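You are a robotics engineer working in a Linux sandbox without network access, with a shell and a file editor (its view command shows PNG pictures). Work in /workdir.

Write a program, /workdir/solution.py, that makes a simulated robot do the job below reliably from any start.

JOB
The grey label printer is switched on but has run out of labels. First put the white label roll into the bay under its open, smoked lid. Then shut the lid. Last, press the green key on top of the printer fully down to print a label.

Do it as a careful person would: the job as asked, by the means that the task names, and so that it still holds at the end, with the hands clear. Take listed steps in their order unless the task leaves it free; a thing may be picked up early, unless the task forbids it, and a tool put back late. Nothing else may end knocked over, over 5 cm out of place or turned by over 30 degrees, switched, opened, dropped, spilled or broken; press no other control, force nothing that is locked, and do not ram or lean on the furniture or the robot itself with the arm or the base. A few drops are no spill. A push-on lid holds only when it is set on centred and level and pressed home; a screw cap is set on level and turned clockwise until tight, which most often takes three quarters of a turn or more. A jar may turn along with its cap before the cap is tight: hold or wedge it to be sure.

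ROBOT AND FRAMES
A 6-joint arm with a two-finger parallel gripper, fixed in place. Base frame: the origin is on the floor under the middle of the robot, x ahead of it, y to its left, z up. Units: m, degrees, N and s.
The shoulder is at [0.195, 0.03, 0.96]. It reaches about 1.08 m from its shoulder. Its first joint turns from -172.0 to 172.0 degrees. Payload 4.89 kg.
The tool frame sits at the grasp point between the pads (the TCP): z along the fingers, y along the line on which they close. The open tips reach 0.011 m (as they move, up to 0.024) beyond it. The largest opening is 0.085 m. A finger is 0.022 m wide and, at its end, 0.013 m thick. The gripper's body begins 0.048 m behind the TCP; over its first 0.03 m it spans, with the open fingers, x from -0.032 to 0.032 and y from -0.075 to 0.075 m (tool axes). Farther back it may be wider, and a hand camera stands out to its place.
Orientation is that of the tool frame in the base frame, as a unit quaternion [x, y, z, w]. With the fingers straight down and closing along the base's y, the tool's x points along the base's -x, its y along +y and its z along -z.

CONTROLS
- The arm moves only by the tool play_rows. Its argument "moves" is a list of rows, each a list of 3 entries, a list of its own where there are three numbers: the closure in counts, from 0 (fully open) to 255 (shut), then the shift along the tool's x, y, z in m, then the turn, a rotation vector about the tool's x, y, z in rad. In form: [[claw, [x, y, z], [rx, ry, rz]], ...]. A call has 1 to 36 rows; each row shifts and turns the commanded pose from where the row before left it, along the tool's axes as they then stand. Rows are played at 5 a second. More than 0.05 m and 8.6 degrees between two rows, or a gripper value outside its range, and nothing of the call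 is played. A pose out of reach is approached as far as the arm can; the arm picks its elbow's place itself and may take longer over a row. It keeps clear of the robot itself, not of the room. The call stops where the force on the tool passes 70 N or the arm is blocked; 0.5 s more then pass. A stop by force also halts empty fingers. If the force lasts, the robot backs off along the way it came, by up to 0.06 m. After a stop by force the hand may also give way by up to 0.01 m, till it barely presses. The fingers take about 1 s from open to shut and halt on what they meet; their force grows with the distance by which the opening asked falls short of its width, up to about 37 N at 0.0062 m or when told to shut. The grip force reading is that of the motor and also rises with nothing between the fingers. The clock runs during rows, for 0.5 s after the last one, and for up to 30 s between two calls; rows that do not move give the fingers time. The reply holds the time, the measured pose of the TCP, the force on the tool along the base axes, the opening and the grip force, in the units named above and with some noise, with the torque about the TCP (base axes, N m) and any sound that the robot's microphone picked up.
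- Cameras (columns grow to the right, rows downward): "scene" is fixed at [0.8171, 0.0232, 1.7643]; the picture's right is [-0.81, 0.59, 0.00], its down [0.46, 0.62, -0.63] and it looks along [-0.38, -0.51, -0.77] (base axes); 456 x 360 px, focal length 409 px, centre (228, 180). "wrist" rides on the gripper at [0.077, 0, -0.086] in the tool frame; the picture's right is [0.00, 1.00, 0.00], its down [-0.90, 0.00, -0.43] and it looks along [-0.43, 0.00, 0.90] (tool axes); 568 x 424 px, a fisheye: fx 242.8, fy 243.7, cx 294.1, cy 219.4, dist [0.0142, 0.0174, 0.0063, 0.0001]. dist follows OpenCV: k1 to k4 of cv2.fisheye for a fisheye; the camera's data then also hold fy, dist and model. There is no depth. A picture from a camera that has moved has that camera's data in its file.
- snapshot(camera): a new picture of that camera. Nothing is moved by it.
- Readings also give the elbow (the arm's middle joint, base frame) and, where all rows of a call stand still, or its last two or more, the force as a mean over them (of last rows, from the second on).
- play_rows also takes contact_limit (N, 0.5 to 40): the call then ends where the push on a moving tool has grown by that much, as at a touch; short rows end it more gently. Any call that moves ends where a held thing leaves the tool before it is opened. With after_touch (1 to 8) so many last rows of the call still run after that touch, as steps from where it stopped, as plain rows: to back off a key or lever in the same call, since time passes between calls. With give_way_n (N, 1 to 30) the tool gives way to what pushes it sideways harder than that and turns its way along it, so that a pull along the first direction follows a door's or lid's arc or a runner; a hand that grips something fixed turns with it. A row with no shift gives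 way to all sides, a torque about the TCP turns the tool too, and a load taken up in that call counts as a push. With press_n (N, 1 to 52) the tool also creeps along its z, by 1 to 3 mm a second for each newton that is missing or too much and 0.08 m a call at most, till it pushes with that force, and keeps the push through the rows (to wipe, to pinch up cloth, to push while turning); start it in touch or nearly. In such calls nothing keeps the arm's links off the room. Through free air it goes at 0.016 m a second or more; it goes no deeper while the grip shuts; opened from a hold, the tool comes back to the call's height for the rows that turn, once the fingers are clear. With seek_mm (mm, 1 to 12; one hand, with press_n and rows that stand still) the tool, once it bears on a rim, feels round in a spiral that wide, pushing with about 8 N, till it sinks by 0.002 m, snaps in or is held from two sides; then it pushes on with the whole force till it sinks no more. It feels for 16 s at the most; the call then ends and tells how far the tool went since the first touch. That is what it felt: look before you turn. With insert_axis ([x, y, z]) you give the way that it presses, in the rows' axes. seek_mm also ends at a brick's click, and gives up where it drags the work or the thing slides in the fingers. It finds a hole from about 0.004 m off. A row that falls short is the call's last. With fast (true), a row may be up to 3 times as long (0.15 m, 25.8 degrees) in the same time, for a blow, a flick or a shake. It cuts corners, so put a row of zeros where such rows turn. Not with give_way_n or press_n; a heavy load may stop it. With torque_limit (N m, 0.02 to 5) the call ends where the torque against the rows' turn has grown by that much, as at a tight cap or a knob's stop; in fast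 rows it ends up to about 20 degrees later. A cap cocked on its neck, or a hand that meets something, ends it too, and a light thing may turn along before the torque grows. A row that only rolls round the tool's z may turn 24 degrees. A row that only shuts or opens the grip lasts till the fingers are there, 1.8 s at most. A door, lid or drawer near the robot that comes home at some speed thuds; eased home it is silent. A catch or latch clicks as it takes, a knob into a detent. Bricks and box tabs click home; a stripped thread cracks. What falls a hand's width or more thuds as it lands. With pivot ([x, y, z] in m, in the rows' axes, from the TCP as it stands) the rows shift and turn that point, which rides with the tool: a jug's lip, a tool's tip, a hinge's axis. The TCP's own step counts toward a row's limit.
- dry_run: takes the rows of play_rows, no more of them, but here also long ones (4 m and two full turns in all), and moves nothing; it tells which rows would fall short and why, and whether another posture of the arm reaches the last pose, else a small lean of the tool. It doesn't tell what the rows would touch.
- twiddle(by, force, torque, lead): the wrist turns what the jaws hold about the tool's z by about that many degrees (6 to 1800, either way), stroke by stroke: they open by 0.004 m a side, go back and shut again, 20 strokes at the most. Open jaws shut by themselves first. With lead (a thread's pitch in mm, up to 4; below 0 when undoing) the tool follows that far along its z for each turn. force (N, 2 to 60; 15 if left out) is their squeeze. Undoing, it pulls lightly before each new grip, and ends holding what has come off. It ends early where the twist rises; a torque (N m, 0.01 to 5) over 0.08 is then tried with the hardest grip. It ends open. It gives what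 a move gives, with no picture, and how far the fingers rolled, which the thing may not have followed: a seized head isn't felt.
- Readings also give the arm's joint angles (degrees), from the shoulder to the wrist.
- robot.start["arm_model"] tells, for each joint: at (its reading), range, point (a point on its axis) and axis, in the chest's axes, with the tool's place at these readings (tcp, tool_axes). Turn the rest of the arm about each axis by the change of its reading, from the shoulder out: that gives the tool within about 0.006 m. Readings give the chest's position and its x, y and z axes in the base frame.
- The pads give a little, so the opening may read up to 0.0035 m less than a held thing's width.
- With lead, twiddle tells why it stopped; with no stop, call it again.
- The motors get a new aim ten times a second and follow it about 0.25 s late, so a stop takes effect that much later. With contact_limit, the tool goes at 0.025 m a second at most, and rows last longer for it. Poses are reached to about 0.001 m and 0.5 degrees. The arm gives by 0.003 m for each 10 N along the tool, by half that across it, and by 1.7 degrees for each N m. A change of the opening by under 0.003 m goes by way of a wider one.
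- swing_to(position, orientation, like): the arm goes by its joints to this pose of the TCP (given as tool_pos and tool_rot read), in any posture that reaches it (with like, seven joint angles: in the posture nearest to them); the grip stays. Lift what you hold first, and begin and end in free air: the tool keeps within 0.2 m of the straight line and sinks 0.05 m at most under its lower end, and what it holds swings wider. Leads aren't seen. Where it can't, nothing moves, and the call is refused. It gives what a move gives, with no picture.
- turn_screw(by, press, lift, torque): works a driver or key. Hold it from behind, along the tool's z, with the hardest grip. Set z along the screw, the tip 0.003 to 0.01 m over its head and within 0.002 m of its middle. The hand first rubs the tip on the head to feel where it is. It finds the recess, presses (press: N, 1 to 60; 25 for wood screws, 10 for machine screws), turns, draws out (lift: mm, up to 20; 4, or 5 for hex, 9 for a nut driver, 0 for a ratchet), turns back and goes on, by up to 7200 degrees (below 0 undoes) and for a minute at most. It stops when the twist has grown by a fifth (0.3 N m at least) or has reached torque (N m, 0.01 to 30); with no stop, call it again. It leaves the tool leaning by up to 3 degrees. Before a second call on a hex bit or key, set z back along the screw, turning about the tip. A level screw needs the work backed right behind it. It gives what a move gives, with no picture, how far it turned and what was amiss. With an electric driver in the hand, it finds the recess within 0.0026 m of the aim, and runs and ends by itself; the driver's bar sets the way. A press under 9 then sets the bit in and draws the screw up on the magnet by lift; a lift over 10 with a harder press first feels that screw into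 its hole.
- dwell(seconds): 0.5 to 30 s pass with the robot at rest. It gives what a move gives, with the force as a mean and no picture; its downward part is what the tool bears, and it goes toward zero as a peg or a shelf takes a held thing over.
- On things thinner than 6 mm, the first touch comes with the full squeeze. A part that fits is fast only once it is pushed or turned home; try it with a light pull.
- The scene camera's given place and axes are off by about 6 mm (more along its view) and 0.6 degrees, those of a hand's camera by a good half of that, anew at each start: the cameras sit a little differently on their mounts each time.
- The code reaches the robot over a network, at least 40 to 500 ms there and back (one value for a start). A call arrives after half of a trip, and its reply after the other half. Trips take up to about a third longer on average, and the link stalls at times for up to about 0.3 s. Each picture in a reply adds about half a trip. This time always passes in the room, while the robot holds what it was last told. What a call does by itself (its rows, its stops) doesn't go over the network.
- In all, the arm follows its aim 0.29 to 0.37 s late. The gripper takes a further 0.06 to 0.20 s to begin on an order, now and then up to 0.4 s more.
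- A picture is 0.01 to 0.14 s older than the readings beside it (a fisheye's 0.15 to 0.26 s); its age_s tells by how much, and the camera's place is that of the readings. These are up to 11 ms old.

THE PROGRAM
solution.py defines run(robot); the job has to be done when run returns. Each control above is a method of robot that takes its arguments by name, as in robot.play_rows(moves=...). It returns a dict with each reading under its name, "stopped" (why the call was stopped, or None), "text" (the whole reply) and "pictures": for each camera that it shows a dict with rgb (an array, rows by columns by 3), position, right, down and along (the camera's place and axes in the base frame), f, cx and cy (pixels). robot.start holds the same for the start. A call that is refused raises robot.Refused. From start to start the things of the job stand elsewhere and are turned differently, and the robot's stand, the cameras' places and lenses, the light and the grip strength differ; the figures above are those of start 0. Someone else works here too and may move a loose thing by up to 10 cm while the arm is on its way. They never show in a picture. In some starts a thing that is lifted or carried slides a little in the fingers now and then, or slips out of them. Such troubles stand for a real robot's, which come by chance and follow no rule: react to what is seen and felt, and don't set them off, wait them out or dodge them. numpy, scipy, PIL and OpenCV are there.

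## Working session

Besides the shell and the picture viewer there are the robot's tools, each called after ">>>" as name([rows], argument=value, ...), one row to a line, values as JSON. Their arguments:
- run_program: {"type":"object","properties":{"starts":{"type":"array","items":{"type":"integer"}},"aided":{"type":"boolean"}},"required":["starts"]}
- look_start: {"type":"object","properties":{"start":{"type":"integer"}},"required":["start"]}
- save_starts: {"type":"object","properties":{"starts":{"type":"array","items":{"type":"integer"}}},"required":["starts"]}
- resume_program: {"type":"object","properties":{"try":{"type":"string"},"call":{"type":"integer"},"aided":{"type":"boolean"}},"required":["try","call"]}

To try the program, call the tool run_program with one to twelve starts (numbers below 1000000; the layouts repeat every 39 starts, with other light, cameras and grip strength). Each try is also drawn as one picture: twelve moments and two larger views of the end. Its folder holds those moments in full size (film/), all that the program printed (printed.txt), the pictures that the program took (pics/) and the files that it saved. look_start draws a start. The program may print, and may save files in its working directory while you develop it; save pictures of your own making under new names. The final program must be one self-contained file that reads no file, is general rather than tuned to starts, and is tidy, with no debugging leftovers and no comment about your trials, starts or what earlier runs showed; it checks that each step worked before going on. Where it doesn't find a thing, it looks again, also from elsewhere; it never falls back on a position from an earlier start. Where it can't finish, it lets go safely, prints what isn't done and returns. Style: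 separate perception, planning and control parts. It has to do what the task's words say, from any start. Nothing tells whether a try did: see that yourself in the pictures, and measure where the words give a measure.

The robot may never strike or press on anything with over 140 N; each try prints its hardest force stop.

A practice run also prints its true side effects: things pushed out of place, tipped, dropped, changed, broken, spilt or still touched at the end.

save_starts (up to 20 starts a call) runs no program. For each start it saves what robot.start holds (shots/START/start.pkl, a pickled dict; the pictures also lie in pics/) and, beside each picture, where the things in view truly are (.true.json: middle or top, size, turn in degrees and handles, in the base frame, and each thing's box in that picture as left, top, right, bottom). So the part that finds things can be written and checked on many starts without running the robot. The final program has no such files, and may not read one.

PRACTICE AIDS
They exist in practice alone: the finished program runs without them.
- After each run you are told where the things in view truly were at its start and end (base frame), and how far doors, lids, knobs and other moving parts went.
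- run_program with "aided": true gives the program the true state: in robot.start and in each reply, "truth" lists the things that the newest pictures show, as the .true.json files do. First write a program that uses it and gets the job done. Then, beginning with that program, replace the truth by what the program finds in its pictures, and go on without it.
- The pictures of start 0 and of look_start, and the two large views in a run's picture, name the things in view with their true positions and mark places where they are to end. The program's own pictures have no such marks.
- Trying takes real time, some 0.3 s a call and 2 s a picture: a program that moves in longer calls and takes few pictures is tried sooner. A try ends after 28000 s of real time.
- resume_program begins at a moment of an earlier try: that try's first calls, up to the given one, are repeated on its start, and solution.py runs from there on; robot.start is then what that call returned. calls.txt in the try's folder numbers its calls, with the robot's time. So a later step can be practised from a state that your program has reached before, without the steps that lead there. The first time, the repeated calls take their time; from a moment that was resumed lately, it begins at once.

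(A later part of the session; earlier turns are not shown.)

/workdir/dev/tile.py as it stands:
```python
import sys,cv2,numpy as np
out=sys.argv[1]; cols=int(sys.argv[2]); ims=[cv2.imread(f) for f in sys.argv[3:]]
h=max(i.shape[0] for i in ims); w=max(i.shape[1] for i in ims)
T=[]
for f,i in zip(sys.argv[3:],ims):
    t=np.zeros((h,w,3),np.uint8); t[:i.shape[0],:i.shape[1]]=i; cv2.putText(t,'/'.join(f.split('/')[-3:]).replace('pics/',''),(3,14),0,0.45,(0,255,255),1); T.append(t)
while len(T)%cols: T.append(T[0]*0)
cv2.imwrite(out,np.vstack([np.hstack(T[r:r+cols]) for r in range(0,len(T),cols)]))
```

>>> run_program(starts=[0,3,7,19,20,29,34,35], aided=true)

```text
start 0: the program ran to its end; ended at 63 s after 39 calls; force stops 0; side effects: none; picture: runs/010_start0/film.png
truly, at the start (base frame, m): label roll middle [0.772, -0.34, 0.945], turned -163.0 degrees; label printer lid middle [0.559, -0.629, 1.048], turned to 95.0 degrees (shut 0.0, open 105.0); print key middle [0.447, -0.557, 1.0], slid to -0.0 (shut 0.0, open 0.002); label printer switch middle [0.481, -0.523, 1.004], slid to 0.012 (shut 0.0, open 0.012); label printer middle [0.484, -0.555, 0.959], turned -135.0 degrees
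truly, at the end (base frame, m): label printer lid middle [0.539, -0.609, 1.003], turned to -0.0 degrees (shut 0.0, open 105.0); print key middle [0.464, -0.573, 1.0], slid to -0.0 (shut 0.0, open 0.002); label printer switch middle [0.498, -0.539, 1.004], slid to 0.012 (shut 0.0, open 0.012); label printer middle [0.501, -0.571, 0.959], turned -135.0 degrees; square sticky note pack middle [0.556, -0.756, 0.925], turned -102.0 degrees; square sticky note pack middle [0.461, -0.839, 0.925], turned -156.0 degrees; pen cap middle [0.713, -0.806, 1.049], turned 6.0 degrees; pen cap middle [0.673, -0.845, 1.049], turned 100.0 degrees; pen cap middle [0.733, -0.786, 1.049], turned -41.0 degrees; pen cap middle [0.772, -0.747, 1.049], turned -135.0 degrees; gel pen middle [0.713, -0.806, 0.991], turned 6.0 degrees; gel pen middle [0.733, -0.786, 0.991], turned -41.0 degrees; gel pen middle [0.673, -0.846, 0.991], turned 100.0 degrees; pen cap middle [0.736, -0.829, 1.049], turned -72.0 degrees; pen cap middle [0.716, -0.849, 1.049], turned -25.0 degrees; barcode reader switch middle [0.775, -0.431, 0.962], slid to 0.0 (shut 0.0, open 0.012)
truly, parts that move: label printer lid turns from 0 (shut) to 105 (open) degrees: 95 at the start, -0 to 96.5 on the way, -0 at the end; print key slides from 0 (shut) to 2 (open) mm: -0 at the start, -0 to 1.7 on the way, -0 at the end; label printer switch slides from 0 (shut) to 12 (open) mm: 12 at the start, 12 to 12 on the way, 12 at the end; barcode reader switch slides from 0 (shut) to 12 (open) mm: 0 at the start, 0 to 0 on the way, 0 at the end; kitchen scale tare button slides from 0 (shut) to 2 (open) mm: -0 at the start, -0 to -0 on the way, -0 at the end
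3 21.3 None [('out of reach, approached as far as the arm can', 'row 2 (row 2: joint 3 at its end (1 is at the shoulder); short by 0.004 m and 0.0 degrees)')]
     behind label roll [0.51, -0.593, 0.957] -134.0 0
     behind print key [0.447, -0.557, 1.0] None None
go t 45.0 loc [  8.1 113.1 204.9] err [-28.3  16.8  27.5] [ 0.47 -3.05 -0.8 ] F [5.9, -6.3, 61.5] None M [-0.32, -0.26, -0.03] gap 0.0003 27.7 None []
arc t 49.7 loc [  9.3   7.8 111.3] err [-29.5  16.3  -8.7] [-0.18 -0.42 -0.84] F [0.1, 0.4, 0.4] None M [0.01, -0.05, 0.02] gap 0.0003 25.8 None [('heard', 'click')]
go t 51.8 loc [  9.2   7.5 105.4] err [-28.8  15.8   3.4] [-0.18 -0.42 -0.84] F [0.3, -0.7, 1.5] None M [0.0, -0.01, 0.0] gap 0.0003 26.4 stopped in row 7: the force on the tool changed by as much as was asked; the commanded pose now lies on the row's line, as far along as the tool got [('heard', 'click'), ('stopped in row 7', "the force on the tool changed by as much as was asked; the commanded pose now lies on the row's line, as far along as the tool got")]
go t 53.3 loc [ 10.4  -2.6 180.9] err [-30.4  15.7   0.9] [-0.18 -0.42 -0.84] F [0.6, 0.8, -0.6] [-0.22, 0.65, 0.42] M [-0.03, 0.02, -0.01] gap 0.0003 26.2 None []
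     shut label roll [0.539, -0.621, 0.958] -135.0 35
     shut print key [0.464, -0.573, 1.0] None None
PRINTER MOVED [ 0.017 -0.016  0.   ]
go t 55.1 loc [ 38.7 -56.5 118.3] err [-29.9  14.7   0.3] [-0.18 -0.42 -0.84] F [0.1, 0.5, 0.2] None M [0.04, 0.02, 0.0] gap 0.0003 26.2 None []
go t 58.2 loc [ 38.3 -55.5 101.7] err [-28.9  14.3   3.7] [-0.18 -0.42 -0.84] F [0.4, 0.4, 0.2] None M [0.01, 0.0, -0.02] gap 0.0003 26.7 stopped in row 11: the force on the tool changed by as much as was asked; the commanded pose now lies on the row's line, as far along as the tool got [('stopped in row 11', "the force on the tool changed by as much as was asked; the commanded pose now lies on the row's line, as far along as the tool got")]
press t 60.1 loc [ 38.3 -55.7 101.7] err None None F [-0.4, 1.5, 10.4] [-0.91, 1.32, 9.31] M [-0.02, -0.06, -0.01] gap 0.0003 26.9 None []
['chest position: [-0.0001, 0.0002, 0.9599]', 'chest axes: [[1.0, 0.0, 0.0002], [0.0, 1.0, -0.0002], [-0.0002, 0.0002, 1.0]]']
go t 61.4 loc [ 27.8 -25.8 196. ] err [-0.4  0.7 -4. ] [-0.03 -0.36 -0.84] F [0.1, 0.5, -0.2] None M [0.05, 0.03, 0.01] gap 0.0003 26.8 None []
go t 63.1 loc [ 27.9 -25.9 215.8] err [-0.6  0.7 -4.2] [-0.07 -0.47 -0.84] F [-0.3, -0.1, 0.4] None M [-0.02, 0.01, 0.01] gap 0.0003 26.3 None []

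start 3: the program ran to its end; ended at 61 s after 39 calls; force stops 0; side effects: none; picture: runs/010_start3/film.png
truly, at the start (base frame, m): label roll middle [0.464, -0.365, 0.945], turned -165.0 degrees; label printer lid middle [0.523, -0.594, 1.048], turned to 95.0 degrees (shut 0.0, open 105.0); print key middle [0.412, -0.522, 1.0], slid to -0.0 (shut 0.0, open 0.002)
truly, at the end (base frame, m): label printer lid middle [0.487, -0.557, 1.003], turned to -0.0 degrees (shut 0.0, open 105.0); print key middle [0.412, -0.522, 1.0], slid to -0.0 (shut 0.0, open 0.002); label printer switch middle [0.446, -0.488, 1.004], slid to 0.012 (shut 0.0, open 0.012); label printer middle [0.449, -0.52, 0.959], turned -135.0 degrees; square sticky note pack middle [0.521, -0.721, 0.925], turned -102.0 degrees; square sticky note pack middle [0.425, -0.804, 0.925], turned -156.0 degrees; barcode reader switch middle [0.74, -0.396, 0.962], slid to 0.0 (shut 0.0, open 0.012); barcode reader middle [0.76, -0.484, 0.961], turned -135.0 degrees; small sticky note pack middle [0.274, -0.847, 0.925], turned -130.0 degrees; square sticky note pack middle [0.566, -0.855, 0.925], turned -131.0 degrees; gel pen middle [0.68, -0.813, 0.991], turned -25.0 degrees; square sticky note pack middle [0.351, -0.904, 0.925], turned -118.0 degrees
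truly, parts that move: label printer lid turns from 0 (shut) to 105 (open) degrees: 95 at the start, -0 to 95 on the way, -0 at the end; print key slides from 0 (shut) to 2 (open) mm: -0 at the start, -0 to 2 on the way, -0 at the end; label printer switch slides from 0 (shut) to 12 (open) mm: 12 at the start, 12 to 12 on the way, 12 at the end; barcode reader switch slides from 0 (shut) to 12 (open) mm: 0 at the start, 0 to 0 on the way, 0 at the end
7] -135.0 0
     loaded print key [0.412, -0.522, 1.0] None None
go t 41.6 loc [ -0.4 144.2 229.9] err [-0.3  0.8 -0.1] [-0.04 -0.11 -0.08] F [-0.6, 0.6, -0.6] [-0.03, 0.26, 0.48] M [0.01, 0.02, 0.03] gap 0.0001 21.0 None []
     behind label roll [0.479, -0.55, 0.957] -135.0 0
     behind print key [0.412, -0.522, 1.0] None None
go t 43.0 loc [ -1.3 143.7 178. ] err [-0.   1.8  0.6] [ 0.    0.   -0.08] F [0.2, 0.2, 0.6] None M [0.0, 0.02, 0.01] gap 0.0001 21.3 None []
arc t 47.7 loc [ -0.8  40.7 120.9] err [0.9 0.2 0.9] [-0.04 -0.11 -0.08] F [0.6, 0.2, 0.9] None M [0.03, -0.01, -0.01] gap 0.0001 21.5 None []
go t 50.1 loc [  0.4  39.9 109.6] err [ 0.3 -0.9  7.6] [ 0.    0.   -0.08] F [0.6, -0.4, 1.6] None M [-0.01, 0.02, 0.01] gap 0.0001 19.6 stopped in row 9: the force on the tool changed by as much as was asked; the commanded pose now lies on the row's line, as far along as the tool got [('heard', 'click'), ('stopped in row 9', "the force on the tool changed by as much as was asked; the commanded pose now lies on the row's line, as far along as the tool got")]
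go t 51.6 loc [ -0.2  29.9 180. ] err [0.1 0.2 0. ] [-0.04 -0.11 -0.08] F [0.4, -0.3, 0.5] [-0.38, 0.15, 0.45] M [0.02, 0.0, 0.01] gap 0.0001 20.5 None []
     shut label roll [0.479, -0.55, 0.957] -135.0 0
     shut print key [0.412, -0.522, 1.0] None None
go t 53.4 loc [ 26.7 -24.4 119.2] err [1.3 0.5 1.2] [-0.15 -0.06 -0.08] F [0.3, -0.8, -0.9] None M [-0.04, -0.02, -0.01] gap 0.0001 21.3 None []
go t 56.0 loc [ 27.7 -24.6 105.5] err [ 0.5 -0.1  7.5] [-0.04 -0.11 -0.08] F [0.4, -1.0, 0.8] None M [-0.01, 0.02, 0.01] gap 0.0001 18.7 stopped in row 10: the force on the tool changed by as much as was asked; the commanded pose now lies on the row's line, as far along as the tool got [('heard', 'click'), ('stopped in row 10', "the force on the tool changed by as much as was asked; the commanded pose now lies on the row's line, as far along as the tool got")]
press t 57.8 loc [ 27.6 -24.4 104.9] err None None F [-0.1, 0.4, 8.9] [-0.19, 0.48, 8.51] M [0.01, 0.01, 0.0] gap 0.0001 19.3 None []
['chest position: [-0.0001, 0.0003, 0.9599]', 'chest axes: [[1.0, 0.0, 0.0001], [0.0, 1.0, -0.0002], [-0.0001, 0.0002, 1.0]]']
go t 59.1 loc [ 27.5 -24.5 196.2] err [ 0.7  0.  -3.8] [-0.04 -0.11 -0.08] F [0.3, 0.0, -0.5] None M [-0.01, -0.01, -0.03] gap 0.0001 21.3 None []
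go t 60.8 loc [ 28.6 -26.  215.5] err [-1.1  0.3 -4.5] [-0.04 -0.11 -0.08] F [0.4, 0.1, 0.3] None M [-0.02, 0.03, 0.03] gap 0.0001 20.9 None []

start 7: the program ran to its end; ended at 74 s after 46 calls; force stops 0; side effects: none; picture: runs/010_start7/film.png
truly, at the start (base frame, m): label roll middle [0.319, -0.366, 0.945], turned -30.0 degrees; roll bay top [0.449, -0.52, 0.932], turned -135.0 degrees; label printer lid middle [0.488, -0.559, 1.048], turned to 95.0 degrees (shut 0.0, open 105.0); print key middle [0.376, -0.486, 1.0], slid to -0.0 (shut 0.0, open 0.002); label printer switch middle [0.41, -0.452, 1.004], slid to 0.012 (shut 0.0, open 0.012); label printer middle [0.414, -0.484, 0.959], turned -135.0 degrees
truly, at the end (base frame, m): label printer lid middle [0.452, -0.522, 1.003], turned to -0.0 degrees (shut 0.0, open 105.0); print key middle [0.376, -0.486, 1.0], slid to -0.0 (shut 0.0, open 0.002); label printer switch middle [0.41, -0.452, 1.004], slid to 0.012 (shut 0.0, open 0.012); label printer middle [0.414, -0.484, 0.959], turned -135.0 degrees; square sticky note pack middle [0.485, -0.685, 0.925], turned -102.0 degrees; square sticky note pack middle [0.39, -0.768, 0.925], turned -156.0 degrees; barcode reader switch middle [0.704, -0.36, 0.962], slid to 0.0 (shut 0.0, open 0.012); gel pen middle [0.642, -0.735, 0.991], turned 6.0 degrees; gel pen middle [0.603, -0.775, 0.991], turned 100.0 degrees; barcode reader middle [0.725, -0.449, 0.961], turned -135.0 degrees; small sticky note pack middle [0.239, -0.811, 0.925], turned -130.0 degrees; square sticky note pack middle [0.53, -0.82, 0.925], turned -131.0 degrees; square sticky note pack middle [0.316, -0.868, 0.925], turned -118.0 degrees
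truly, parts that move: label printer lid turns from 0 (shut) to 105 (open) degrees: 95 at the start, -0 to 95 on the way, -0 at the end; print key slides from 0 (shut) to 2 (open) mm: -0 at the start, -0 to 2 on the way, -0 at the end; label printer switch slides from 0 (shut) to 12 (open) mm: 12 at the start, 12 to 12 on the way, 12 at the end; barcode reader switch slides from 0 (shut) to 12 (open) mm: 0 at the start, 0 to 0 on the way, 0 at the end
key [0.376, -0.486, 1.0] None None
go t 54.7 loc [ -0.4 143.1 230.7] err [-1.1  1.6  0.7] [ 0.26  0.02 -0.23] F [-0.1, -0.1, -0.3] [0.22, -0.33, 0.6] M [-0.02, 0.0, 0.02] gap 0.0001 34.9 None []
     behind label roll [0.458, -0.527, 0.958] -133.0 168
     behind print key [0.376, -0.486, 1.0] None None
go t 56.2 loc [ -0.  144.8 176.5] err [-0.1  0.1 -0.9] [ 0.26  0.02 -0.23] F [0.6, -0.4, 0.8] None M [-0.02, 0.02, 0.01] gap 0.0001 34.6 None []
arc t 60.9 loc [ -0.5  40.1 118.7] err [ 0.3  0.4 -1.3] [ 0.21 -0.09 -0.23] F [-0.3, -0.2, -0.2] None M [-0.02, 0.01, 0.02] gap 0.0001 34.5 None []
go t 63.2 loc [  0.6  40.5 109.7] err [ 0.6 -1.4  7.7] [ 0.26  0.02 -0.23] F [0.0, 0.2, 0.5] None M [0.0, 0.01, 0.03] gap 0.0001 33.9 stopped in row 9: the force on the tool changed by as much as was asked; the commanded pose now lies on the row's line, as far along as the tool got [('heard', 'click'), ('stopped in row 9', "the force on the tool changed by as much as was asked; the commanded pose now lies on the row's line, as far along as the tool got")]
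go t 64.7 loc [  0.4  30.4 181.1] err [ 0.  -0.5  1.1] [ 0.26  0.02 -0.23] F [0.7, -0.2, 0.5] [-0.41, 0.41, 0.52] M [0.0, 0.01, 0.01] gap 0.0001 34.6 None []
     shut label roll [0.458, -0.527, 0.958] -133.0 168
     shut print key [0.376, -0.486, 1.0] None None
go t 66.5 loc [ 28.6 -22.7 119.3] err [ 1.2 -2.   1.3] [-0.04 -0.11 -0.23] F [-0.2, 0.8, 0.4] None M [0.0, -0.03, -0.01] gap 0.0001 34.8 None []
go t 69.2 loc [ 28.3 -24.  105.4] err [ 0.5 -0.9  7.4] [ 0.    0.   -0.23] F [-0.6, -0.5, 2.7] None M [-0.03, -0.04, -0.01] gap 0.0001 34.0 stopped in row 11: the force on the tool changed by as much as was asked; the commanded pose now lies on the row's line, as far along as the tool got [('heard', 'click, click, click'), ('stopped in row 11', "the force on the tool changed by as much as was asked; the commanded pose now lies on the row's line, as far along as the tool got")]
press t 71.1 loc [ 28.3 -24.2 104.9] err None None F [-0.6, 0.3, 9.9] [0.19, 0.85, 8.02] M [0.07, 0.0, 0.01] gap 0.0001 33.9 None []
['chest position: [-0.0001, 0.0002, 0.9601]', 'chest axes: [[1.0, 0.0, 0.0001], [0.0, 1.0, -0.0002], [-0.0001, 0.0002, 1.0]]']
go t 72.4 loc [ 27.2 -23.6 195.4] err [ 1.6 -0.4 -4.6] [-0.04 -0.11 -0.23] F [0.1, 0.1, 0.3] None M [-0.01, 0.02, -0.01] gap 0.0001 34.2 None []
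go t 74.2 loc [ 29.  -26.4 216.2] err [-1.7  0.3 -3.8] [ 0.    0.   -0.23] F [0.8, -0.5, 0.2] None M [0.04, -0.03, -0.02] gap 0.0001 34.7 None []

start 19: the program ran to its end; ended at 34 s after 18 calls; force stops 0; side effects: none; picture: runs/010_start19/film.png
truly, at the start (base frame, m): label roll middle [0.604, -0.602, 0.945], turned -13.0 degrees; label printer lid middle [0.488, -0.629, 1.048], turned to 95.0 degrees (shut 0.0, open 105.0); print key middle [0.376, -0.557, 1.0], slid to -0.0 (shut 0.0, open 0.002)
truly, at the end (base frame, m): label roll middle [0.587, -0.603, 0.945], turned -14.0 degrees; label printer lid middle [0.492, -0.638, 1.047], turned to 103.5 degrees (shut 0.0, open 105.0); print key middle [0.379, -0.555, 1.0], slid to -0.0 (shut 0.0, open 0.002); label printer middle [0.417, -0.555, 0.959], turned -138.0 degrees; label printer switch middle [0.415, -0.523, 1.004], slid to 0.012 (shut 0.0, open 0.012); barcode reader middle [0.725, -0.52, 0.961], turned -135.0 degrees; square sticky note pack middle [0.485, -0.756, 0.925], turned -102.0 degrees; gel pen middle [0.702, -0.747, 0.991], turned -135.0 degrees; pen cap middle [0.701, -0.747, 1.049], turned -135.0 degrees; barcode reader switch middle [0.704, -0.431, 0.962], slid to 0.0 (shut 0.0, open 0.012); gel pen middle [0.662, -0.786, 0.991], turned -41.0 degrees; gel pen middle [0.642, -0.806, 0.991], turned 6.0 degrees; gel pen middle [0.724, -0.769, 0.991], turned 147.0 degrees; gel pen middle [0.704, -0.789, 0.991], turned -166.0 degrees; pen cap middle [0.704, -0.789, 1.049], turned -166.0 degrees; gel pen middle [0.685, -0.809, 0.991], turned -119.0 degrees
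truly, parts that move: label printer lid turns from 0 (shut) to 105 (open) degrees: 95 at the start, 95 to 105 on the way, 103.5 at the end; print key slides from 0 (shut) to 2 (open) mm: -0 at the start, -0 to -0 on the way, -0 at the end; label printer switch slides from 0 (shut) to 12 (open) mm: 12 at the start, 12 to 12 on the way, 12 at the end; barcode reader switch slides from 0 (shut) to 12 (open) mm: 0 at the start, 0 to 0 on the way, 0 at the end
e
cal1 t 7.8 loc [ 47.9  17.  270.3] err [-0.2 -0.4 -0.3] [ 0.07 -0.25 -0.17] F [0.4, -0.5, 0.7] [-0.13, 0.22, -0.11] M [0.04, 0.03, -0.01] gap 0.0852 0.1 None []
     cal1 label roll [0.604, -0.602, 0.945] -13.0 0
     cal1 print key [0.376, -0.557, 1.0] None None
cal2 t 14.0 loc [-47.   16.1 270.4] err [-0.9  0.2 -0.2] [0.12 0.1  0.01] F [-0.4, -0.7, -0.5] [0.1, -0.01, 0.08] M [0.01, -0.02, -0.01] gap 0.0852 0.0 None []
     cal2 label roll [0.604, -0.602, 0.945] -13.0 0
     cal2 print key [0.376, -0.557, 1.0] None None
cal3 t 18.4 loc [ -0.4  47.3 154.2] err [0.5 0.  0.2] [ 0.21 -0.09 -0.33] F [-0.5, -0.2, -0.1] [-0.15, -0.23, -0.5] M [-0.02, -0.02, 0.01] gap 0.0852 0.1 None []
     cal3 label roll [0.604, -0.602, 0.945] -13.0 0
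     cal3 print key [0.376, -0.557, 1.0] None None
go t 20.6 loc [  0.1  -2.2 269.4] err [-1.7  1.5 -0.6] [ 0.17 -0.19 -0.33] F [-0.6, -0.6, -0.1] None M [0.01, 0.01, 0.02] gap 0.0852 0.0 None []
go t 23.0 loc [-83.9 137.9 265.1] err [-33.7   8.9   0.1] [ -0.34  -0.12 -10.25] F [1.2, 0.2, -0.8] None M [-0.03, -0.01, -0.01] gap 0.0852 0.0 None [('out of reach, approached as far as the arm can', 'row 7 (row 7: joint 3 at its end (1 is at the shoulder); short by 0.01 m and 3.0 degrees)')]
     roll_hi label roll [0.604, -0.602, 0.945] -13.0 0
     roll_hi print key [0.376, -0.557, 1.0] None None
go t 26.0 loc [-85.5 139.  116. ] err [-31.8   9.3   1. ] [-0.18 -0.14 -9.76] F [2.1, 1.3, 0.7] [2.5, 1.31, 5.65] M [-0.01, 0.11, -0.08] gap 0.0618 0.0 None []
     roll_lo label roll [0.604, -0.602, 0.945] -13.0 0
     roll_lo print key [0.376, -0.557, 1.001] None None
go t 28.8 loc [-85.8 139.1  70. ] err [-31.5   9.4  14. ] [  1.59  -2.55 -10.16] F [7.1, 4.4, 25.6] [6.39, 4.23, 26.53] M [-0.81, 1.37, -0.04] gap 0.0621 0.9 None []
     roll_at label roll [0.604, -0.602, 0.945] -13.0 0
     roll_at print key [0.377, -0.557, 1.0] None None
grip 255 t 31.7 loc [-85.3 140.5  74.6] err None None F [7.9, 0.5, 32.7] [7.51, 2.24, 30.43] M [-0.53, 0.58, -0.02] gap 0.0001 30.2 None []
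go t 33.2 loc [-83.6 137.2  91.8] err [ -34.4    9.2 -178.2] [ 0.18 -0.59 -9.92] F [-0.7, 0.7, 1.9] None M [-0.07, -0.09, 0.03] gap 0.0001 31.7 stopped in row 3: the held thing left the tool; the commanded pose is now the measured one [('stopped in row 3', 'the held thing left the tool; the commanded pose is now the measured one')]
     held label roll [0.587, -0.603, 0.945] -14.0 0
     held print key [0.379, -0.555, 1.0] None None
PRINTER MOVED [0.003 0.002 0.   ]

start 20: the program ran to its end; ended at 69 s after 39 calls; force stops 0; side effects: none; picture: runs/010_start20/film.png
truly, at the start (base frame, m): label roll middle [0.54, -0.187, 0.945], turned 124.0 degrees; label printer lid middle [0.559, -0.559, 1.048], turned to 95.0 degrees (shut 0.0, open 105.0); print key middle [0.447, -0.486, 1.0], slid to -0.0 (shut 0.0, open 0.002)
truly, at the end (base frame, m): label printer lid middle [0.522, -0.522, 1.003], turned to -0.0 degrees (shut 0.0, open 105.0); print key middle [0.447, -0.486, 1.0], slid to -0.0 (shut 0.0, open 0.002); label printer switch middle [0.481, -0.452, 1.004], slid to 0.012 (shut 0.0, open 0.012); label printer middle [0.484, -0.484, 0.959], turned -135.0 degrees; square sticky note pack middle [0.556, -0.685, 0.925], turned -102.0 degrees; square sticky note pack middle [0.461, -0.768, 0.925], turned -156.0 degrees; barcode reader switch middle [0.775, -0.36, 0.962], slid to 0.0 (shut 0.0, open 0.012); gel pen middle [0.713, -0.735, 0.991], turned 6.0 degrees; barcode reader middle [0.796, -0.449, 0.961], turned -135.0 degrees; small sticky note pack middle [0.309, -0.811, 0.925], turned -130.0 degrees; square sticky note pack middle [0.601, -0.82, 0.925], turned -131.0 degrees; square sticky note pack middle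 [0.387, -0.868, 0.925], turned -118.0 degrees
truly, parts that move: label printer lid turns from 0 (shut) to 105 (open) degrees: 95 at the start, -0 to 95 on the way, -0 at the end; print key slides from 0 (shut) to 2 (open) mm: -0 at the start, -0 to 2 on the way, -0 at the end; label printer switch slides from 0 (shut) to 12 (open) mm: 12 at the start, 12 to 12 on the way, 12 at the end; barcode reader switch slides from 0 (shut) to 12 (open) mm: 0 at the start, 0 to 0 on the way, 0 at the end; kitchen scale tare button slides from 0 (shut) to 2 (open) mm: -0 at the start, -0 to -0 on the way, -0 at the end
d label roll [0.517, -0.516, 0.957] 45.0 0
     loaded print key [0.447, -0.486, 1.0] None None
go t 47.9 loc [ -1.1 144.1 231. ] err [0.2 1.4 1. ] [ 0.21 -0.09  0.03] F [-0.5, 0.1, -0.7] [0.0, 0.4, 0.44] M [0.02, -0.04, 0.0] gap 0.0 23.2 None []
     behind label roll [0.517, -0.516, 0.957] 45.0 0
     behind print key [0.447, -0.486, 1.0] None None
go t 49.6 loc [ -1.3 145.8 178.6] err [1.5 0.3 1.2] [0.26 0.02 0.03] F [-1.0, 0.0, -1.2] None M [0.0, 0.02, 0.0] gap 0.0 23.2 None []
arc t 54.4 loc [ -0.2  41.1 120.9] err [ 0.8 -0.5  0.9] [ 0.21 -0.09  0.03] F [-0.1, 0.3, -0.3] None M [0.01, 0.01, 0.0] gap 0.0 23.8 None []
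go t 57.0 loc [  0.4  40.1 109.6] err [ 0.5 -1.   7.6] [ 0.21 -0.09  0.03] F [0.9, 0.0, 0.5] None M [-0.01, -0.02, 0.01] gap 0.0 19.4 stopped in row 10: the force on the tool changed by as much as was asked; the commanded pose now lies on the row's line, as far along as the tool got [('heard', 'click'), ('stopped in row 10', "the force on the tool changed by as much as was asked; the commanded pose now lies on the row's line, as far along as the tool got")]
go t 58.6 loc [ -0.1  30.2 180. ] err [ 0.2 -0.1  0. ] [ 0.21 -0.09  0.03] F [0.3, -0.2, -0.7] [-0.45, 0.34, 0.39] M [0.03, 0.01, -0.03] gap 0.0 24.1 None []
     shut label roll [0.517, -0.516, 0.957] 45.0 0
     shut print key [0.447, -0.486, 1.0] None None
go t 60.8 loc [ 27.6 -24.2 118.4] err [ 0.9 -0.3  0.4] [ 0.21 -0.09  0.03] F [-0.1, 0.5, -0.7] None M [0.0, 0.0, 0.01] gap 0.0 23.6 None []
go t 63.5 loc [ 27.6 -23.9 105.8] err [ 1.1 -0.5  7.8] [ 0.21 -0.09  0.03] F [-0.5, -0.8, 1.4] None M [0.02, 0.01, -0.05] gap 0.0 19.2 stopped in row 10: the force on the tool changed by as much as was asked; the commanded pose now lies on the row's line, as far along as the tool got [('heard', 'click'), ('stopped in row 10', "the force on the tool changed by as much as was asked; the commanded pose now lies on the row's line, as far along as the tool got")]
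press t 65.5 loc [ 27.7 -23.9 105. ] err None None F [0.3, 0.7, 9.8] [-0.17, 0.95, 8.27] M [0.03, 0.05, -0.04] gap 0.0 19.1 None []
['chest position: [-0.0003, 0.0001, 0.9599]', 'chest axes: [[1.0, 0.0, 0.0001], [0.0, 1.0, -0.0002], [-0.0001, 0.0002, 1.0]]']
go t 66.9 loc [ 28.  -25.6 194.2] err [-0.4  0.4 -5.8] [ 0.32 -0.13  0.03] F [0.0, -0.1, 0.7] None M [-0.03, -0.04, -0.01] gap 0.0 23.3 None []
go t 68.7 loc [ 28.1 -25.6 214.7] err [-0.5  0.4 -5.3] [ 0.21 -0.09  0.03] F [-1.0, 0.7, 1.2] None M [-0.02, -0.01, 0.02] gap 0.0 23.8 None []

start 29: the program ran to its end; ended at 33 s after 18 calls; force stops 1, the hardest at 79 N; side effects: printer was pushed out of place; printer lid is still touched; picture: runs/010_start29/film.png
truly, at the start (base frame, m): label roll middle [0.672, -0.599, 0.945], turned 73.0 degrees; roll bay top [0.52, -0.59, 0.932], turned -135.0 degrees; label printer lid middle [0.559, -0.629, 1.048], turned to 95.0 degrees (shut 0.0, open 105.0); print key middle [0.447, -0.557, 1.0], slid to -0.0 (shut 0.0, open 0.002)
truly, at the end (base frame, m): label roll middle [0.672, -0.599, 0.945], turned 73.0 degrees; roll bay top [0.538, -0.595, 1.071], turned -131.0 degrees; label printer lid middle [0.549, -0.612, 1.201], turned to 105.0 degrees (shut 0.0, open 105.0); print key middle [0.447, -0.556, 1.109], slid to -0.0 (shut 0.0, open 0.002); label printer middle [0.495, -0.558, 1.08], turned -131.0 degrees; label printer switch middle [0.478, -0.519, 1.114], slid to 0.012 (shut 0.0, open 0.012); pen cap middle [0.772, -0.747, 1.049], turned -135.0 degrees; pen cap middle [0.733, -0.786, 1.049], turned -41.0 degrees; pen cap middle [0.713, -0.806, 1.049], turned 6.0 degrees; pen cap middle [0.795, -0.769, 1.049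], turned 147.0 degrees; pen cap middle [0.673, -0.845, 1.049], turned 100.0 degrees; pen cap middle [0.775, -0.789, 1.049], turned -166.0 degrees; pen cap middle [0.755, -0.809, 1.049], turned -119.0 degrees; barcode reader switch middle [0.775, -0.431, 0.962], slid to 0.0 (shut 0.0, open 0.012); pen cap middle [0.736, -0.829, 1.049], turned -72.0 degrees; square sticky note pack middle [0.556, -0.756, 0.925], turned -102.0 degrees
truly, parts that move: label printer lid turns from 0 (shut) to 105 (open) degrees: 95 at the start, 50.5 to 105 on the way, 105 at the end; print key slides from 0 (shut) to 2 (open) mm: -0 at the start, -0 to -0 on the way, -0 at the end; label printer switch slides from 0 (shut) to 12 (open) mm: 12 at the start, 12 to 12 on the way, 12 at the end; barcode reader switch slides from 0 (shut) to 12 (open) mm: 0 at the start, 0 to 0 on the way, 0 at the end
 [-47.3  16.9 269.6] err [-0.1 -0.2 -1. ] [-0.06  0.16 -0.22] F [-0.2, 0.7, 0.1] [-0.06, 0.14, 0.17] M [0.0, 0.0, 0.02] gap 0.0853 0.0 None []
     cal2 label roll [0.672, -0.599, 0.945] 73.0 0
     cal2 print key [0.447, -0.557, 1.0] None None
cal3 t 17.5 loc [ -0.4  48.  152.3] err [ 1.  -0.5 -1.7] [ 0.11 -0.04 -0.23] F [0.8, -0.6, 0.8] [-0.13, 0.02, -0.04] M [-0.01, -0.05, -0.01] gap 0.0853 0.1 None []
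     cal3 label roll [0.672, -0.599, 0.945] 73.0 0
     cal3 print key [0.447, -0.557, 1.0] None None
go t 19.4 loc [ -1.1  -0.6 268.2] err [ 0.3  1.2 -1.8] [ 0.06 -0.15 -0.23] F [-0.2, 0.3, -0.4] None M [0.01, -0.02, 0.01] gap 0.0853 0.1 None []
go t 22.6 loc [-57.1  89.3 266.5] err [-84.   21.3   1.5] [ -0.46   0.19 -67.57] F [-0.5, 0.6, 0.3] None M [0.0, 0.01, -0.01] gap 0.0853 0.1 None [('out of reach, approached as far as the arm can', 'row 12 (row 12: joint 3 at its end (1 is at the shoulder); short by 0.01 m and 7.0 degrees)')]
     roll_hi label roll [0.672, -0.599, 0.945] 73.0 0
     roll_hi print key [0.447, -0.557, 1.0] None None
go t 25.2 loc [-56.9  91.  125.8] err [-83.   20.   10.8] [ -1.56   0.23 -67.56] F [0.0, -1.5, 19.0] [0.72, -1.4, 16.67] M [-0.24, 0.01, -0.02] gap 0.0622 0.0 None []
     roll_lo label roll [0.672, -0.599, 0.945] 73.0 0
     roll_lo print key [0.447, -0.557, 1.0] None None
go t 27.2 loc [-55.9  95.5 113.4] err [-80.5  16.1  57.4] [ -5.17   0.77 -67.42] F [2.1, -4.0, 14.9] None M [-0.45, -0.68, 0.14] gap 0.0681 9.2 stopped in row 4: the force on the tool passed its limit at 79 N (the readings are from after the stop); the commanded pose is now the measured one [('stops so far', '1, the hardest at 79 N'), ('stopped in row 4', 'the force on the tool passed its limit at 79 N (the readings are from after the stop); the commanded pose is now the measured one')]
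     roll_at label roll [0.672, -0.599, 0.945] 73.0 0
     roll_at print key [0.449, -0.56, 1.0] None None
PRINTER MOVED [ 0.002 -0.003  0.   ]
grip 255 t 30.0 loc [-57.8  92.1 126.1] err None None F [4.1, -1.2, 3.3] [1.94, -1.02, 2.75] M [-0.08, -0.14, -0.04] gap 0.007 29.8 None [('stops so far', '1, the hardest at 79 N')]
go t 32.8 loc [-63.1  78.5 280.6] err [-85.4  30.2  10.6] [ -5.07   0.63 -67.21] F [0.1, -0.1, -6.8] [-0.27, 0.61, -5.56] M [0.03, -0.5, 0.01] gap 0.007 29.5 None [('stops so far', '1, the hardest at 79 N')]
     held label roll [0.672, -0.599, 0.945] 73.0 0
     held print key [0.447, -0.556, 1.109] None None
PRINTER MOVED [-0.002  0.005  0.   ]

start 34: the program ran to its end; ended at 68 s after 39 calls; force stops 0; side effects: none; picture: runs/010_start34/film.png
truly, at the start (base frame, m): label roll middle [0.404, -0.388, 0.945], turned 95.0 degrees; roll bay top [0.414, -0.555, 0.932], turned -135.0 degrees; label printer lid middle [0.453, -0.594, 1.048], turned to 95.0 degrees (shut 0.0, open 105.0); print key middle [0.341, -0.522, 1.0], slid to -0.0 (shut 0.0, open 0.002); label printer switch middle [0.375, -0.488, 1.004], slid to 0.012 (shut 0.0, open 0.012); barcode reader switch middle [0.669, -0.396, 0.962], slid to 0.0 (shut 0.0, open 0.012)
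truly, at the end (base frame, m): label printer lid middle [0.416, -0.557, 1.003], turned to -0.0 degrees (shut 0.0, open 105.0); print key middle [0.341, -0.522, 1.0], slid to -0.0 (shut 0.0, open 0.002); label printer switch middle [0.375, -0.488, 1.004], slid to 0.012 (shut 0.0, open 0.012); label printer middle [0.378, -0.52, 0.959], turned -135.0 degrees; square sticky note pack middle [0.45, -0.721, 0.925], turned -102.0 degrees; square sticky note pack middle [0.355, -0.804, 0.925], turned -156.0 degrees; barcode reader switch middle [0.669, -0.396, 0.962], slid to 0.0 (shut 0.0, open 0.012); gel pen middle [0.607, -0.771, 0.991], turned 6.0 degrees; barcode reader middle [0.689, -0.484, 0.961], turned -135.0 degrees; small sticky note pack middle [0.203, -0.847, 0.925], turned -130.0 degrees; square sticky note pack middle [0.495, -0.856, 0.925], turned -131.0 degrees; square sticky note pack middle [0.28, -0.904, 0.925], turned -118.0 degrees
truly, parts that move: label printer lid turns from 0 (shut) to 105 (open) degrees: 95 at the start, -0 to 95 on the way, -0 at the end; print key slides from 0 (shut) to 2 (open) mm: -0 at the start, -0 to 2 on the way, -0 at the end; label printer switch slides from 0 (shut) to 12 (open) mm: 12 at the start, 12 to 12 on the way, 12 at the end; barcode reader switch slides from 0 (shut) to 12 (open) mm: 0 at the start, 0 to 0 on the way, 0 at the end
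 0.957] 45.0 0
     loaded print key [0.341, -0.522, 1.0] None None
go t 46.6 loc [  0.8 146.  230.9] err [ 0.1 -1.3  0.9] [ 0.11 -0.04 -0.23] F [0.6, -0.1, 0.6] [0.31, 0.13, 0.66] M [-0.01, -0.03, -0.02] gap 0.0001 19.2 None []
     behind label roll [0.41, -0.552, 0.957] 45.0 0
     behind print key [0.341, -0.522, 1.0] None None
go t 48.3 loc [ -0.5 146.  178. ] err [ 1.1 -0.4  0.6] [ 0.11 -0.04 -0.23] F [0.0, -1.0, -0.5] None M [0.01, 0.01, 0.0] gap 0.0001 18.8 None []
arc t 53.1 loc [  0.4  39.7 121.1] err [-0.6  0.1  1.1] [ 0.11 -0.04 -0.23] F [-1.3, 0.5, 0.4] None M [-0.01, 0.02, -0.02] gap 0.0001 19.4 None []
go t 55.8 loc [ -0.8  39.6 109.5] err [0.9 0.2 7.5] [ 0.11 -0.04 -0.23] F [-0.4, -0.7, 0.9] None M [-0.02, -0.02, 0.02] gap 0.0001 13.3 stopped in row 10: the force on the tool changed by as much as was asked; the commanded pose now lies on the row's line, as far along as the tool got [('heard', 'click'), ('stopped in row 10', "the force on the tool changed by as much as was asked; the commanded pose now lies on the row's line, as far along as the tool got")]
go t 57.4 loc [ -1.1  29.4 180.4] err [0.3 1.2 0.4] [ 0.11 -0.04 -0.23] F [-0.1, -0.7, 0.6] [-0.27, 0.9, 0.57] M [0.01, 0.0, 0.01] gap 0.0001 18.5 None []
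     shut label roll [0.41, -0.552, 0.957] 45.0 0
     shut print key [0.341, -0.522, 1.0] None None
go t 59.5 loc [ 28.8 -24.9 118.8] err [-0.5 -0.7  0.8] [ 0.11 -0.04 -0.23] F [-0.3, 0.8, 0.1] None M [0.02, 0.03, 0.01] gap 0.0001 18.8 None []
go t 62.1 loc [ 28.6 -24.3 105.6] err [ 0.1 -0.9  7.6] [ 0.11 -0.04 -0.23] F [-0.7, -0.3, 1.5] None M [0.01, 0.0, 0.0] gap 0.0001 12.5 stopped in row 10: the force on the tool changed by as much as was asked; the commanded pose now lies on the row's line, as far along as the tool got [('heard', 'click'), ('stopped in row 10', "the force on the tool changed by as much as was asked; the commanded pose now lies on the row's line, as far along as the tool got")]
press t 64.2 loc [ 28.6 -24.2 105.1] err None None F [-0.5, 1.1, 8.9] [-0.65, 1.08, 8.4] M [0.04, 0.04, -0.01] gap 0.0001 13.5 None []
['chest position: [-0.0, 0.0001, 0.96]', 'chest axes: [[1.0, 0.0, 0.0001], [0.0, 1.0, -0.0002], [-0.0001, 0.0002, 1.0]]']
go t 65.6 loc [ 29.2 -23.7 197.3] err [ 0.1 -1.8 -2.7] [ 0.21 -0.09 -0.23] F [-0.2, 0.3, -0.4] None M [-0.01, 0.02, 0.02] gap 0.0001 18.3 None []
go t 67.4 loc [ 27.8 -24.2 216.3] err [ 0.7 -0.4 -3.7] [ 0.11 -0.04 -0.23] F [0.7, -0.5, -0.7] None M [0.0, 0.03, -0.02] gap 0.0001 18.6 None []

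start 35: the program ran to its end; ended at 83 s after 39 calls; force stops 0; side effects: none; picture: runs/010_start35/film.png
truly, at the start (base frame, m): label roll middle [0.471, -0.304, 0.945], turned 112.0 degrees; label printer lid middle [0.488, -0.629, 1.048], turned to 95.0 degrees (shut 0.0, open 105.0); print key middle [0.376, -0.557, 1.0], slid to -0.0 (shut 0.0, open 0.002)
truly, at the end (base frame, m): label printer lid middle [0.452, -0.593, 1.003], turned to -0.0 degrees (shut 0.0, open 105.0); print key middle [0.376, -0.557, 1.0], slid to -0.0 (shut 0.0, open 0.002); label printer switch middle [0.41, -0.523, 1.004], slid to 0.012 (shut 0.0, open 0.012); label printer middle [0.414, -0.555, 0.959], turned -135.0 degrees; square sticky note pack middle [0.485, -0.756, 0.925], turned -102.0 degrees; square sticky note pack middle [0.39, -0.839, 0.925], turned -156.0 degrees; barcode reader switch middle [0.704, -0.431, 0.962], slid to 0.0 (shut 0.0, open 0.012); gel pen middle [0.642, -0.806, 0.991], turned 6.0 degrees; barcode reader middle [0.725, -0.52, 0.961], turned -135.0 degrees; small sticky note pack middle [0.239, -0.882, 0.925], turned -130.0 degrees; square sticky note pack middle [0.531, -0.891, 0.925], turned -131.0 degrees; square sticky note pack middle [0.316, -0.939, 0.925], turned -118.0 degrees
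truly, parts that move: label printer lid turns from 0 (shut) to 105 (open) degrees: 95 at the start, -0 to 95 on the way, -0 at the end; print key slides from 0 (shut) to 2 (open) mm: -0 at the start, -0 to 2 on the way, -0 at the end; label printer switch slides from 0 (shut) to 12 (open) mm: 12 at the start, 12 to 12 on the way, 12 at the end; barcode reader switch slides from 0 (shut) to 12 (open) mm: 0 at the start, 0 to 0 on the way, 0 at the end; kitchen scale tare button slides from 0 (shut) to 2 (open) mm: -0 at the start, -0 to -0 on the way, -0 at the end
bel roll [0.445, -0.588, 0.957] 45.0 0
     loaded print key [0.376, -0.557, 1.0] None None
go t 57.9 loc [  0.6 145.2 230.8] err [-0.3 -0.6  0.8] [-0.06  0.15  0.03] F [0.4, -0.1, 0.2] [-0.05, 0.79, 1.25] M [0.05, -0.01, 0.0] gap 0.0 15.2 None []
     behind label roll [0.445, -0.588, 0.957] 45.0 0
     behind print key [0.376, -0.557, 1.0] None None
go t 60.4 loc [  0.5 144.8 179. ] err [-0.5 -0.2  1.6] [-0.06  0.15  0.03] F [0.2, -0.3, -0.2] None M [0.0, -0.03, 0.0] gap 0.0 14.8 None []
arc t 65.5 loc [  0.4  40.4 121.5] err [-0.1 -0.4  1.5] [-0.06  0.15  0.03] F [0.2, 0.2, 0.5] None M [0.03, 0.02, -0.01] gap 0.0 14.8 None []
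go t 68.5 loc [  0.3  40.1 109.8] err [ 0.5 -0.9  7.8] [-0.06  0.15  0.03] F [0.2, 0.0, 0.8] None M [-0.03, -0.01, 0.02] gap 0.0 10.4 stopped in row 10: the force on the tool changed by as much as was asked; the commanded pose now lies on the row's line, as far along as the tool got [('heard', 'click'), ('stopped in row 10', "the force on the tool changed by as much as was asked; the commanded pose now lies on the row's line, as far along as the tool got")]
go t 70.4 loc [  0.6  29.3 180.5] err [-0.9  0.1  0.5] [-0.06  0.15  0.03] F [1.3, 1.1, 1.0] [-0.37, 0.5, 0.32] M [0.0, 0.0, -0.03] gap 0.0 15.3 None []
     shut label roll [0.445, -0.588, 0.957] 45.0 0
     shut print key [0.376, -0.557, 1.0] None None
go t 73.5 loc [ 29.3 -24.4 118.1] err [-0.5 -1.4  0.1] [-0.06  0.15  0.03] F [-0.3, 0.4, -0.7] None M [0.0, -0.01, -0.01] gap 0.0 14.9 None []
go t 76.6 loc [ 29.3 -24.3 105.8] err [-0.4 -1.4  7.8] [-0.06  0.15  0.03] F [0.4, -0.5, 2.2] None M [0.0, -0.04, -0.02] gap 0.0 10.1 stopped in row 10: the force on the tool changed by as much as was asked; the commanded pose now lies on the row's line, as far along as the tool got [('heard', 'click'), ('stopped in row 10', "the force on the tool changed by as much as was asked; the commanded pose now lies on the row's line, as far along as the tool got")]
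press t 78.9 loc [ 29.1 -24.3 105.2] err None None F [-0.2, 0.8, 9.5] [-0.41, 0.79, 7.9] M [-0.01, -0.02, 0.03] gap 0.0 9.8 None []
['chest position: [-0.0002, 0.0002, 0.9601]', 'chest axes: [[1.0, 0.0, 0.0001], [0.0, 1.0, -0.0002], [-0.0001, 0.0002, 1.0]]']
go t 80.6 loc [ 27.1 -25.8 195.3] err [ 0.1  1.2 -4.7] [0.04 0.11 0.03] F [-0.3, 0.6, -0.1] None M [0.0, -0.03, -0.01] gap 0.0 14.7 None []
go t 82.7 loc [ 27.4 -25.1 215.3] err [ 0.3  0.5 -4.7] [-0.02  0.26  0.03] F [-0.3, -0.1, 0.4] None M [-0.02, 0.0, 0.01] gap 0.0 15.1 None []
```

```bash
cd /workdir; grep -c MOVED runs/010*/printed.txt; grep -B7 -A3 'ROLL MOVED' runs/010_start7/printed.txt | cut -c1-150; grep -h -e 'loc \[.*4[0-9].[0-9] *8[0-9]' runs/010*/printed.txt | cut -c1-170; grep -e held -e over_bay -e loaded runs/010_start7/printed.txt| grep roll; python3 dev/tile.py dev/t.png 4 $(ls runs/010_start7/pics/*wrist.png | sed -n '2,13p')
```

```text
runs/010_start0/printed.txt:1
runs/010_start19/printed.txt:1
runs/010_start20/printed.txt:0
runs/010_start29/printed.txt:2
runs/010_start3/printed.txt:0
runs/010_start34/printed.txt:0
runs/010_start35/printed.txt:0
runs/010_start7/printed.txt:1
     roll_hi print key [0.376, -0.486, 1.0] None None
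go t 21.1 loc [ -15.8 -149.5  114.3] err [ 0.  -1.  -0.7] [ 0.14  0.21 -0.16] F [0.7, 0.6, 0.2] [0.38, -0.62, -0.45] M [0.03, -0.02, 0.01] gap 0.0623 
     roll_lo label roll [0.319, -0.366, 0.945] -30.0 0
     roll_lo print key [0.376, -0.486, 1.0] None None
go t 23.2 loc [ -16.  -149.5   56.6] err [ 0.1 -0.9  0.6] [ 0.14  0.21 -0.16] F [0.1, 1.0, 0.2] [0.21, -0.22, -0.44] M [-0.02, -0.01, 0.0] gap 0.0623 
     roll_at label roll [0.31, -0.393, 0.946] -51.0 128
     roll_at print key [0.376, -0.486, 1.0] None None
ROLL MOVED
go t 24.8 loc [ -17.1 -149.3  224.8] err [ 1.  -0.2 -0.2] [ 0.    0.   -0.16] F [0.5, 0.9, -0.3] None M [-0.01, -0.01, 0.03] gap 0.0623 0.2 None []
go t 29.9 loc [  10.7 -137.1  264.6] err [-1.  -1.5 -1.4] [-0.11 -0.04 -0.01] F [-0.5, -0.7, -0.1] [0.04, -0.12, 0.22] M [0.01, 0.0, 0.0] gap 0.0623 0
     roll_hi label roll [0.31, -0.393, 0.946] -51.0 128
go t 40.3 loc [ 0.3 44.7 87. ] err [ 0.3 -0.7  1. ] [-0.06  0.15  0.03] F [-1.0, 0.0, -0.7] None M [0.0, -0.01, 0.01] gap 0.0426 28.6 None []
grip 118 t 42.0 loc [ 0.4 44.7 87. ] err None None F [0.8, -0.4, 0.3] [-0.07, 0.0, -0.22] M [0.04, -0.01, -0.01] gap 0.0455 0.2 None []
go t 38.9 loc [ 0.3 44.3 87.3] err [ 0.  -0.4  1.3] [-0.09 -0.21 -0.23] F [1.0, -0.2, -0.9] None M [0.0, -0.01, 0.0] gap 0.0427 23.4 None []
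grip 118 t 40.6 loc [ 0.3 44.3 87.3] err None None F [0.2, 0.3, -0.8] [0.18, 0.17, -0.04] M [-0.04, -0.01, 0.01] gap 0.0458 0.1 None []
go t 48.6 loc [ 0.4 44.2 86.7] err [-0.1 -0.4  0.7] [-0.04 -0.11  0.03] F [0.0, -0.6, -0.6] None M [0.03, 0.01, -0.03] gap 0.0427 19.8 None []
grip 118 t 50.6 loc [ 0.3 44.2 86.7] err None None F [1.0, 0.3, 0.1] [0.11, 0.26, -0.11] M [-0.01, 0.01, -0.02] gap 0.0455 0.1 None []
go t 47.7 loc [-0.6 44.4 85.2] err [ 0.7  0.2 -0.8] [-0.04 -0.11 -0.33] F [-0.1, 0.3, -1.2] None M [-0.01, 0.02, -0.01] gap 0.0432 42.8 None []
grip 118 t 49.3 loc [-0.6 44.3 85. ] err None None F [0.3, -0.9, 0.2] [-0.17, -0.2, -0.28] M [-0.01, 0.01, 0.01] gap 0.0452 0.1 None []
     held label roll [0.311, -0.394, 1.071] -52.0 130
     over_bay label roll [0.445, -0.515, 1.051] -135.0 130
     loaded label roll [0.458, -0.527, 0.958] -133.0 168
```

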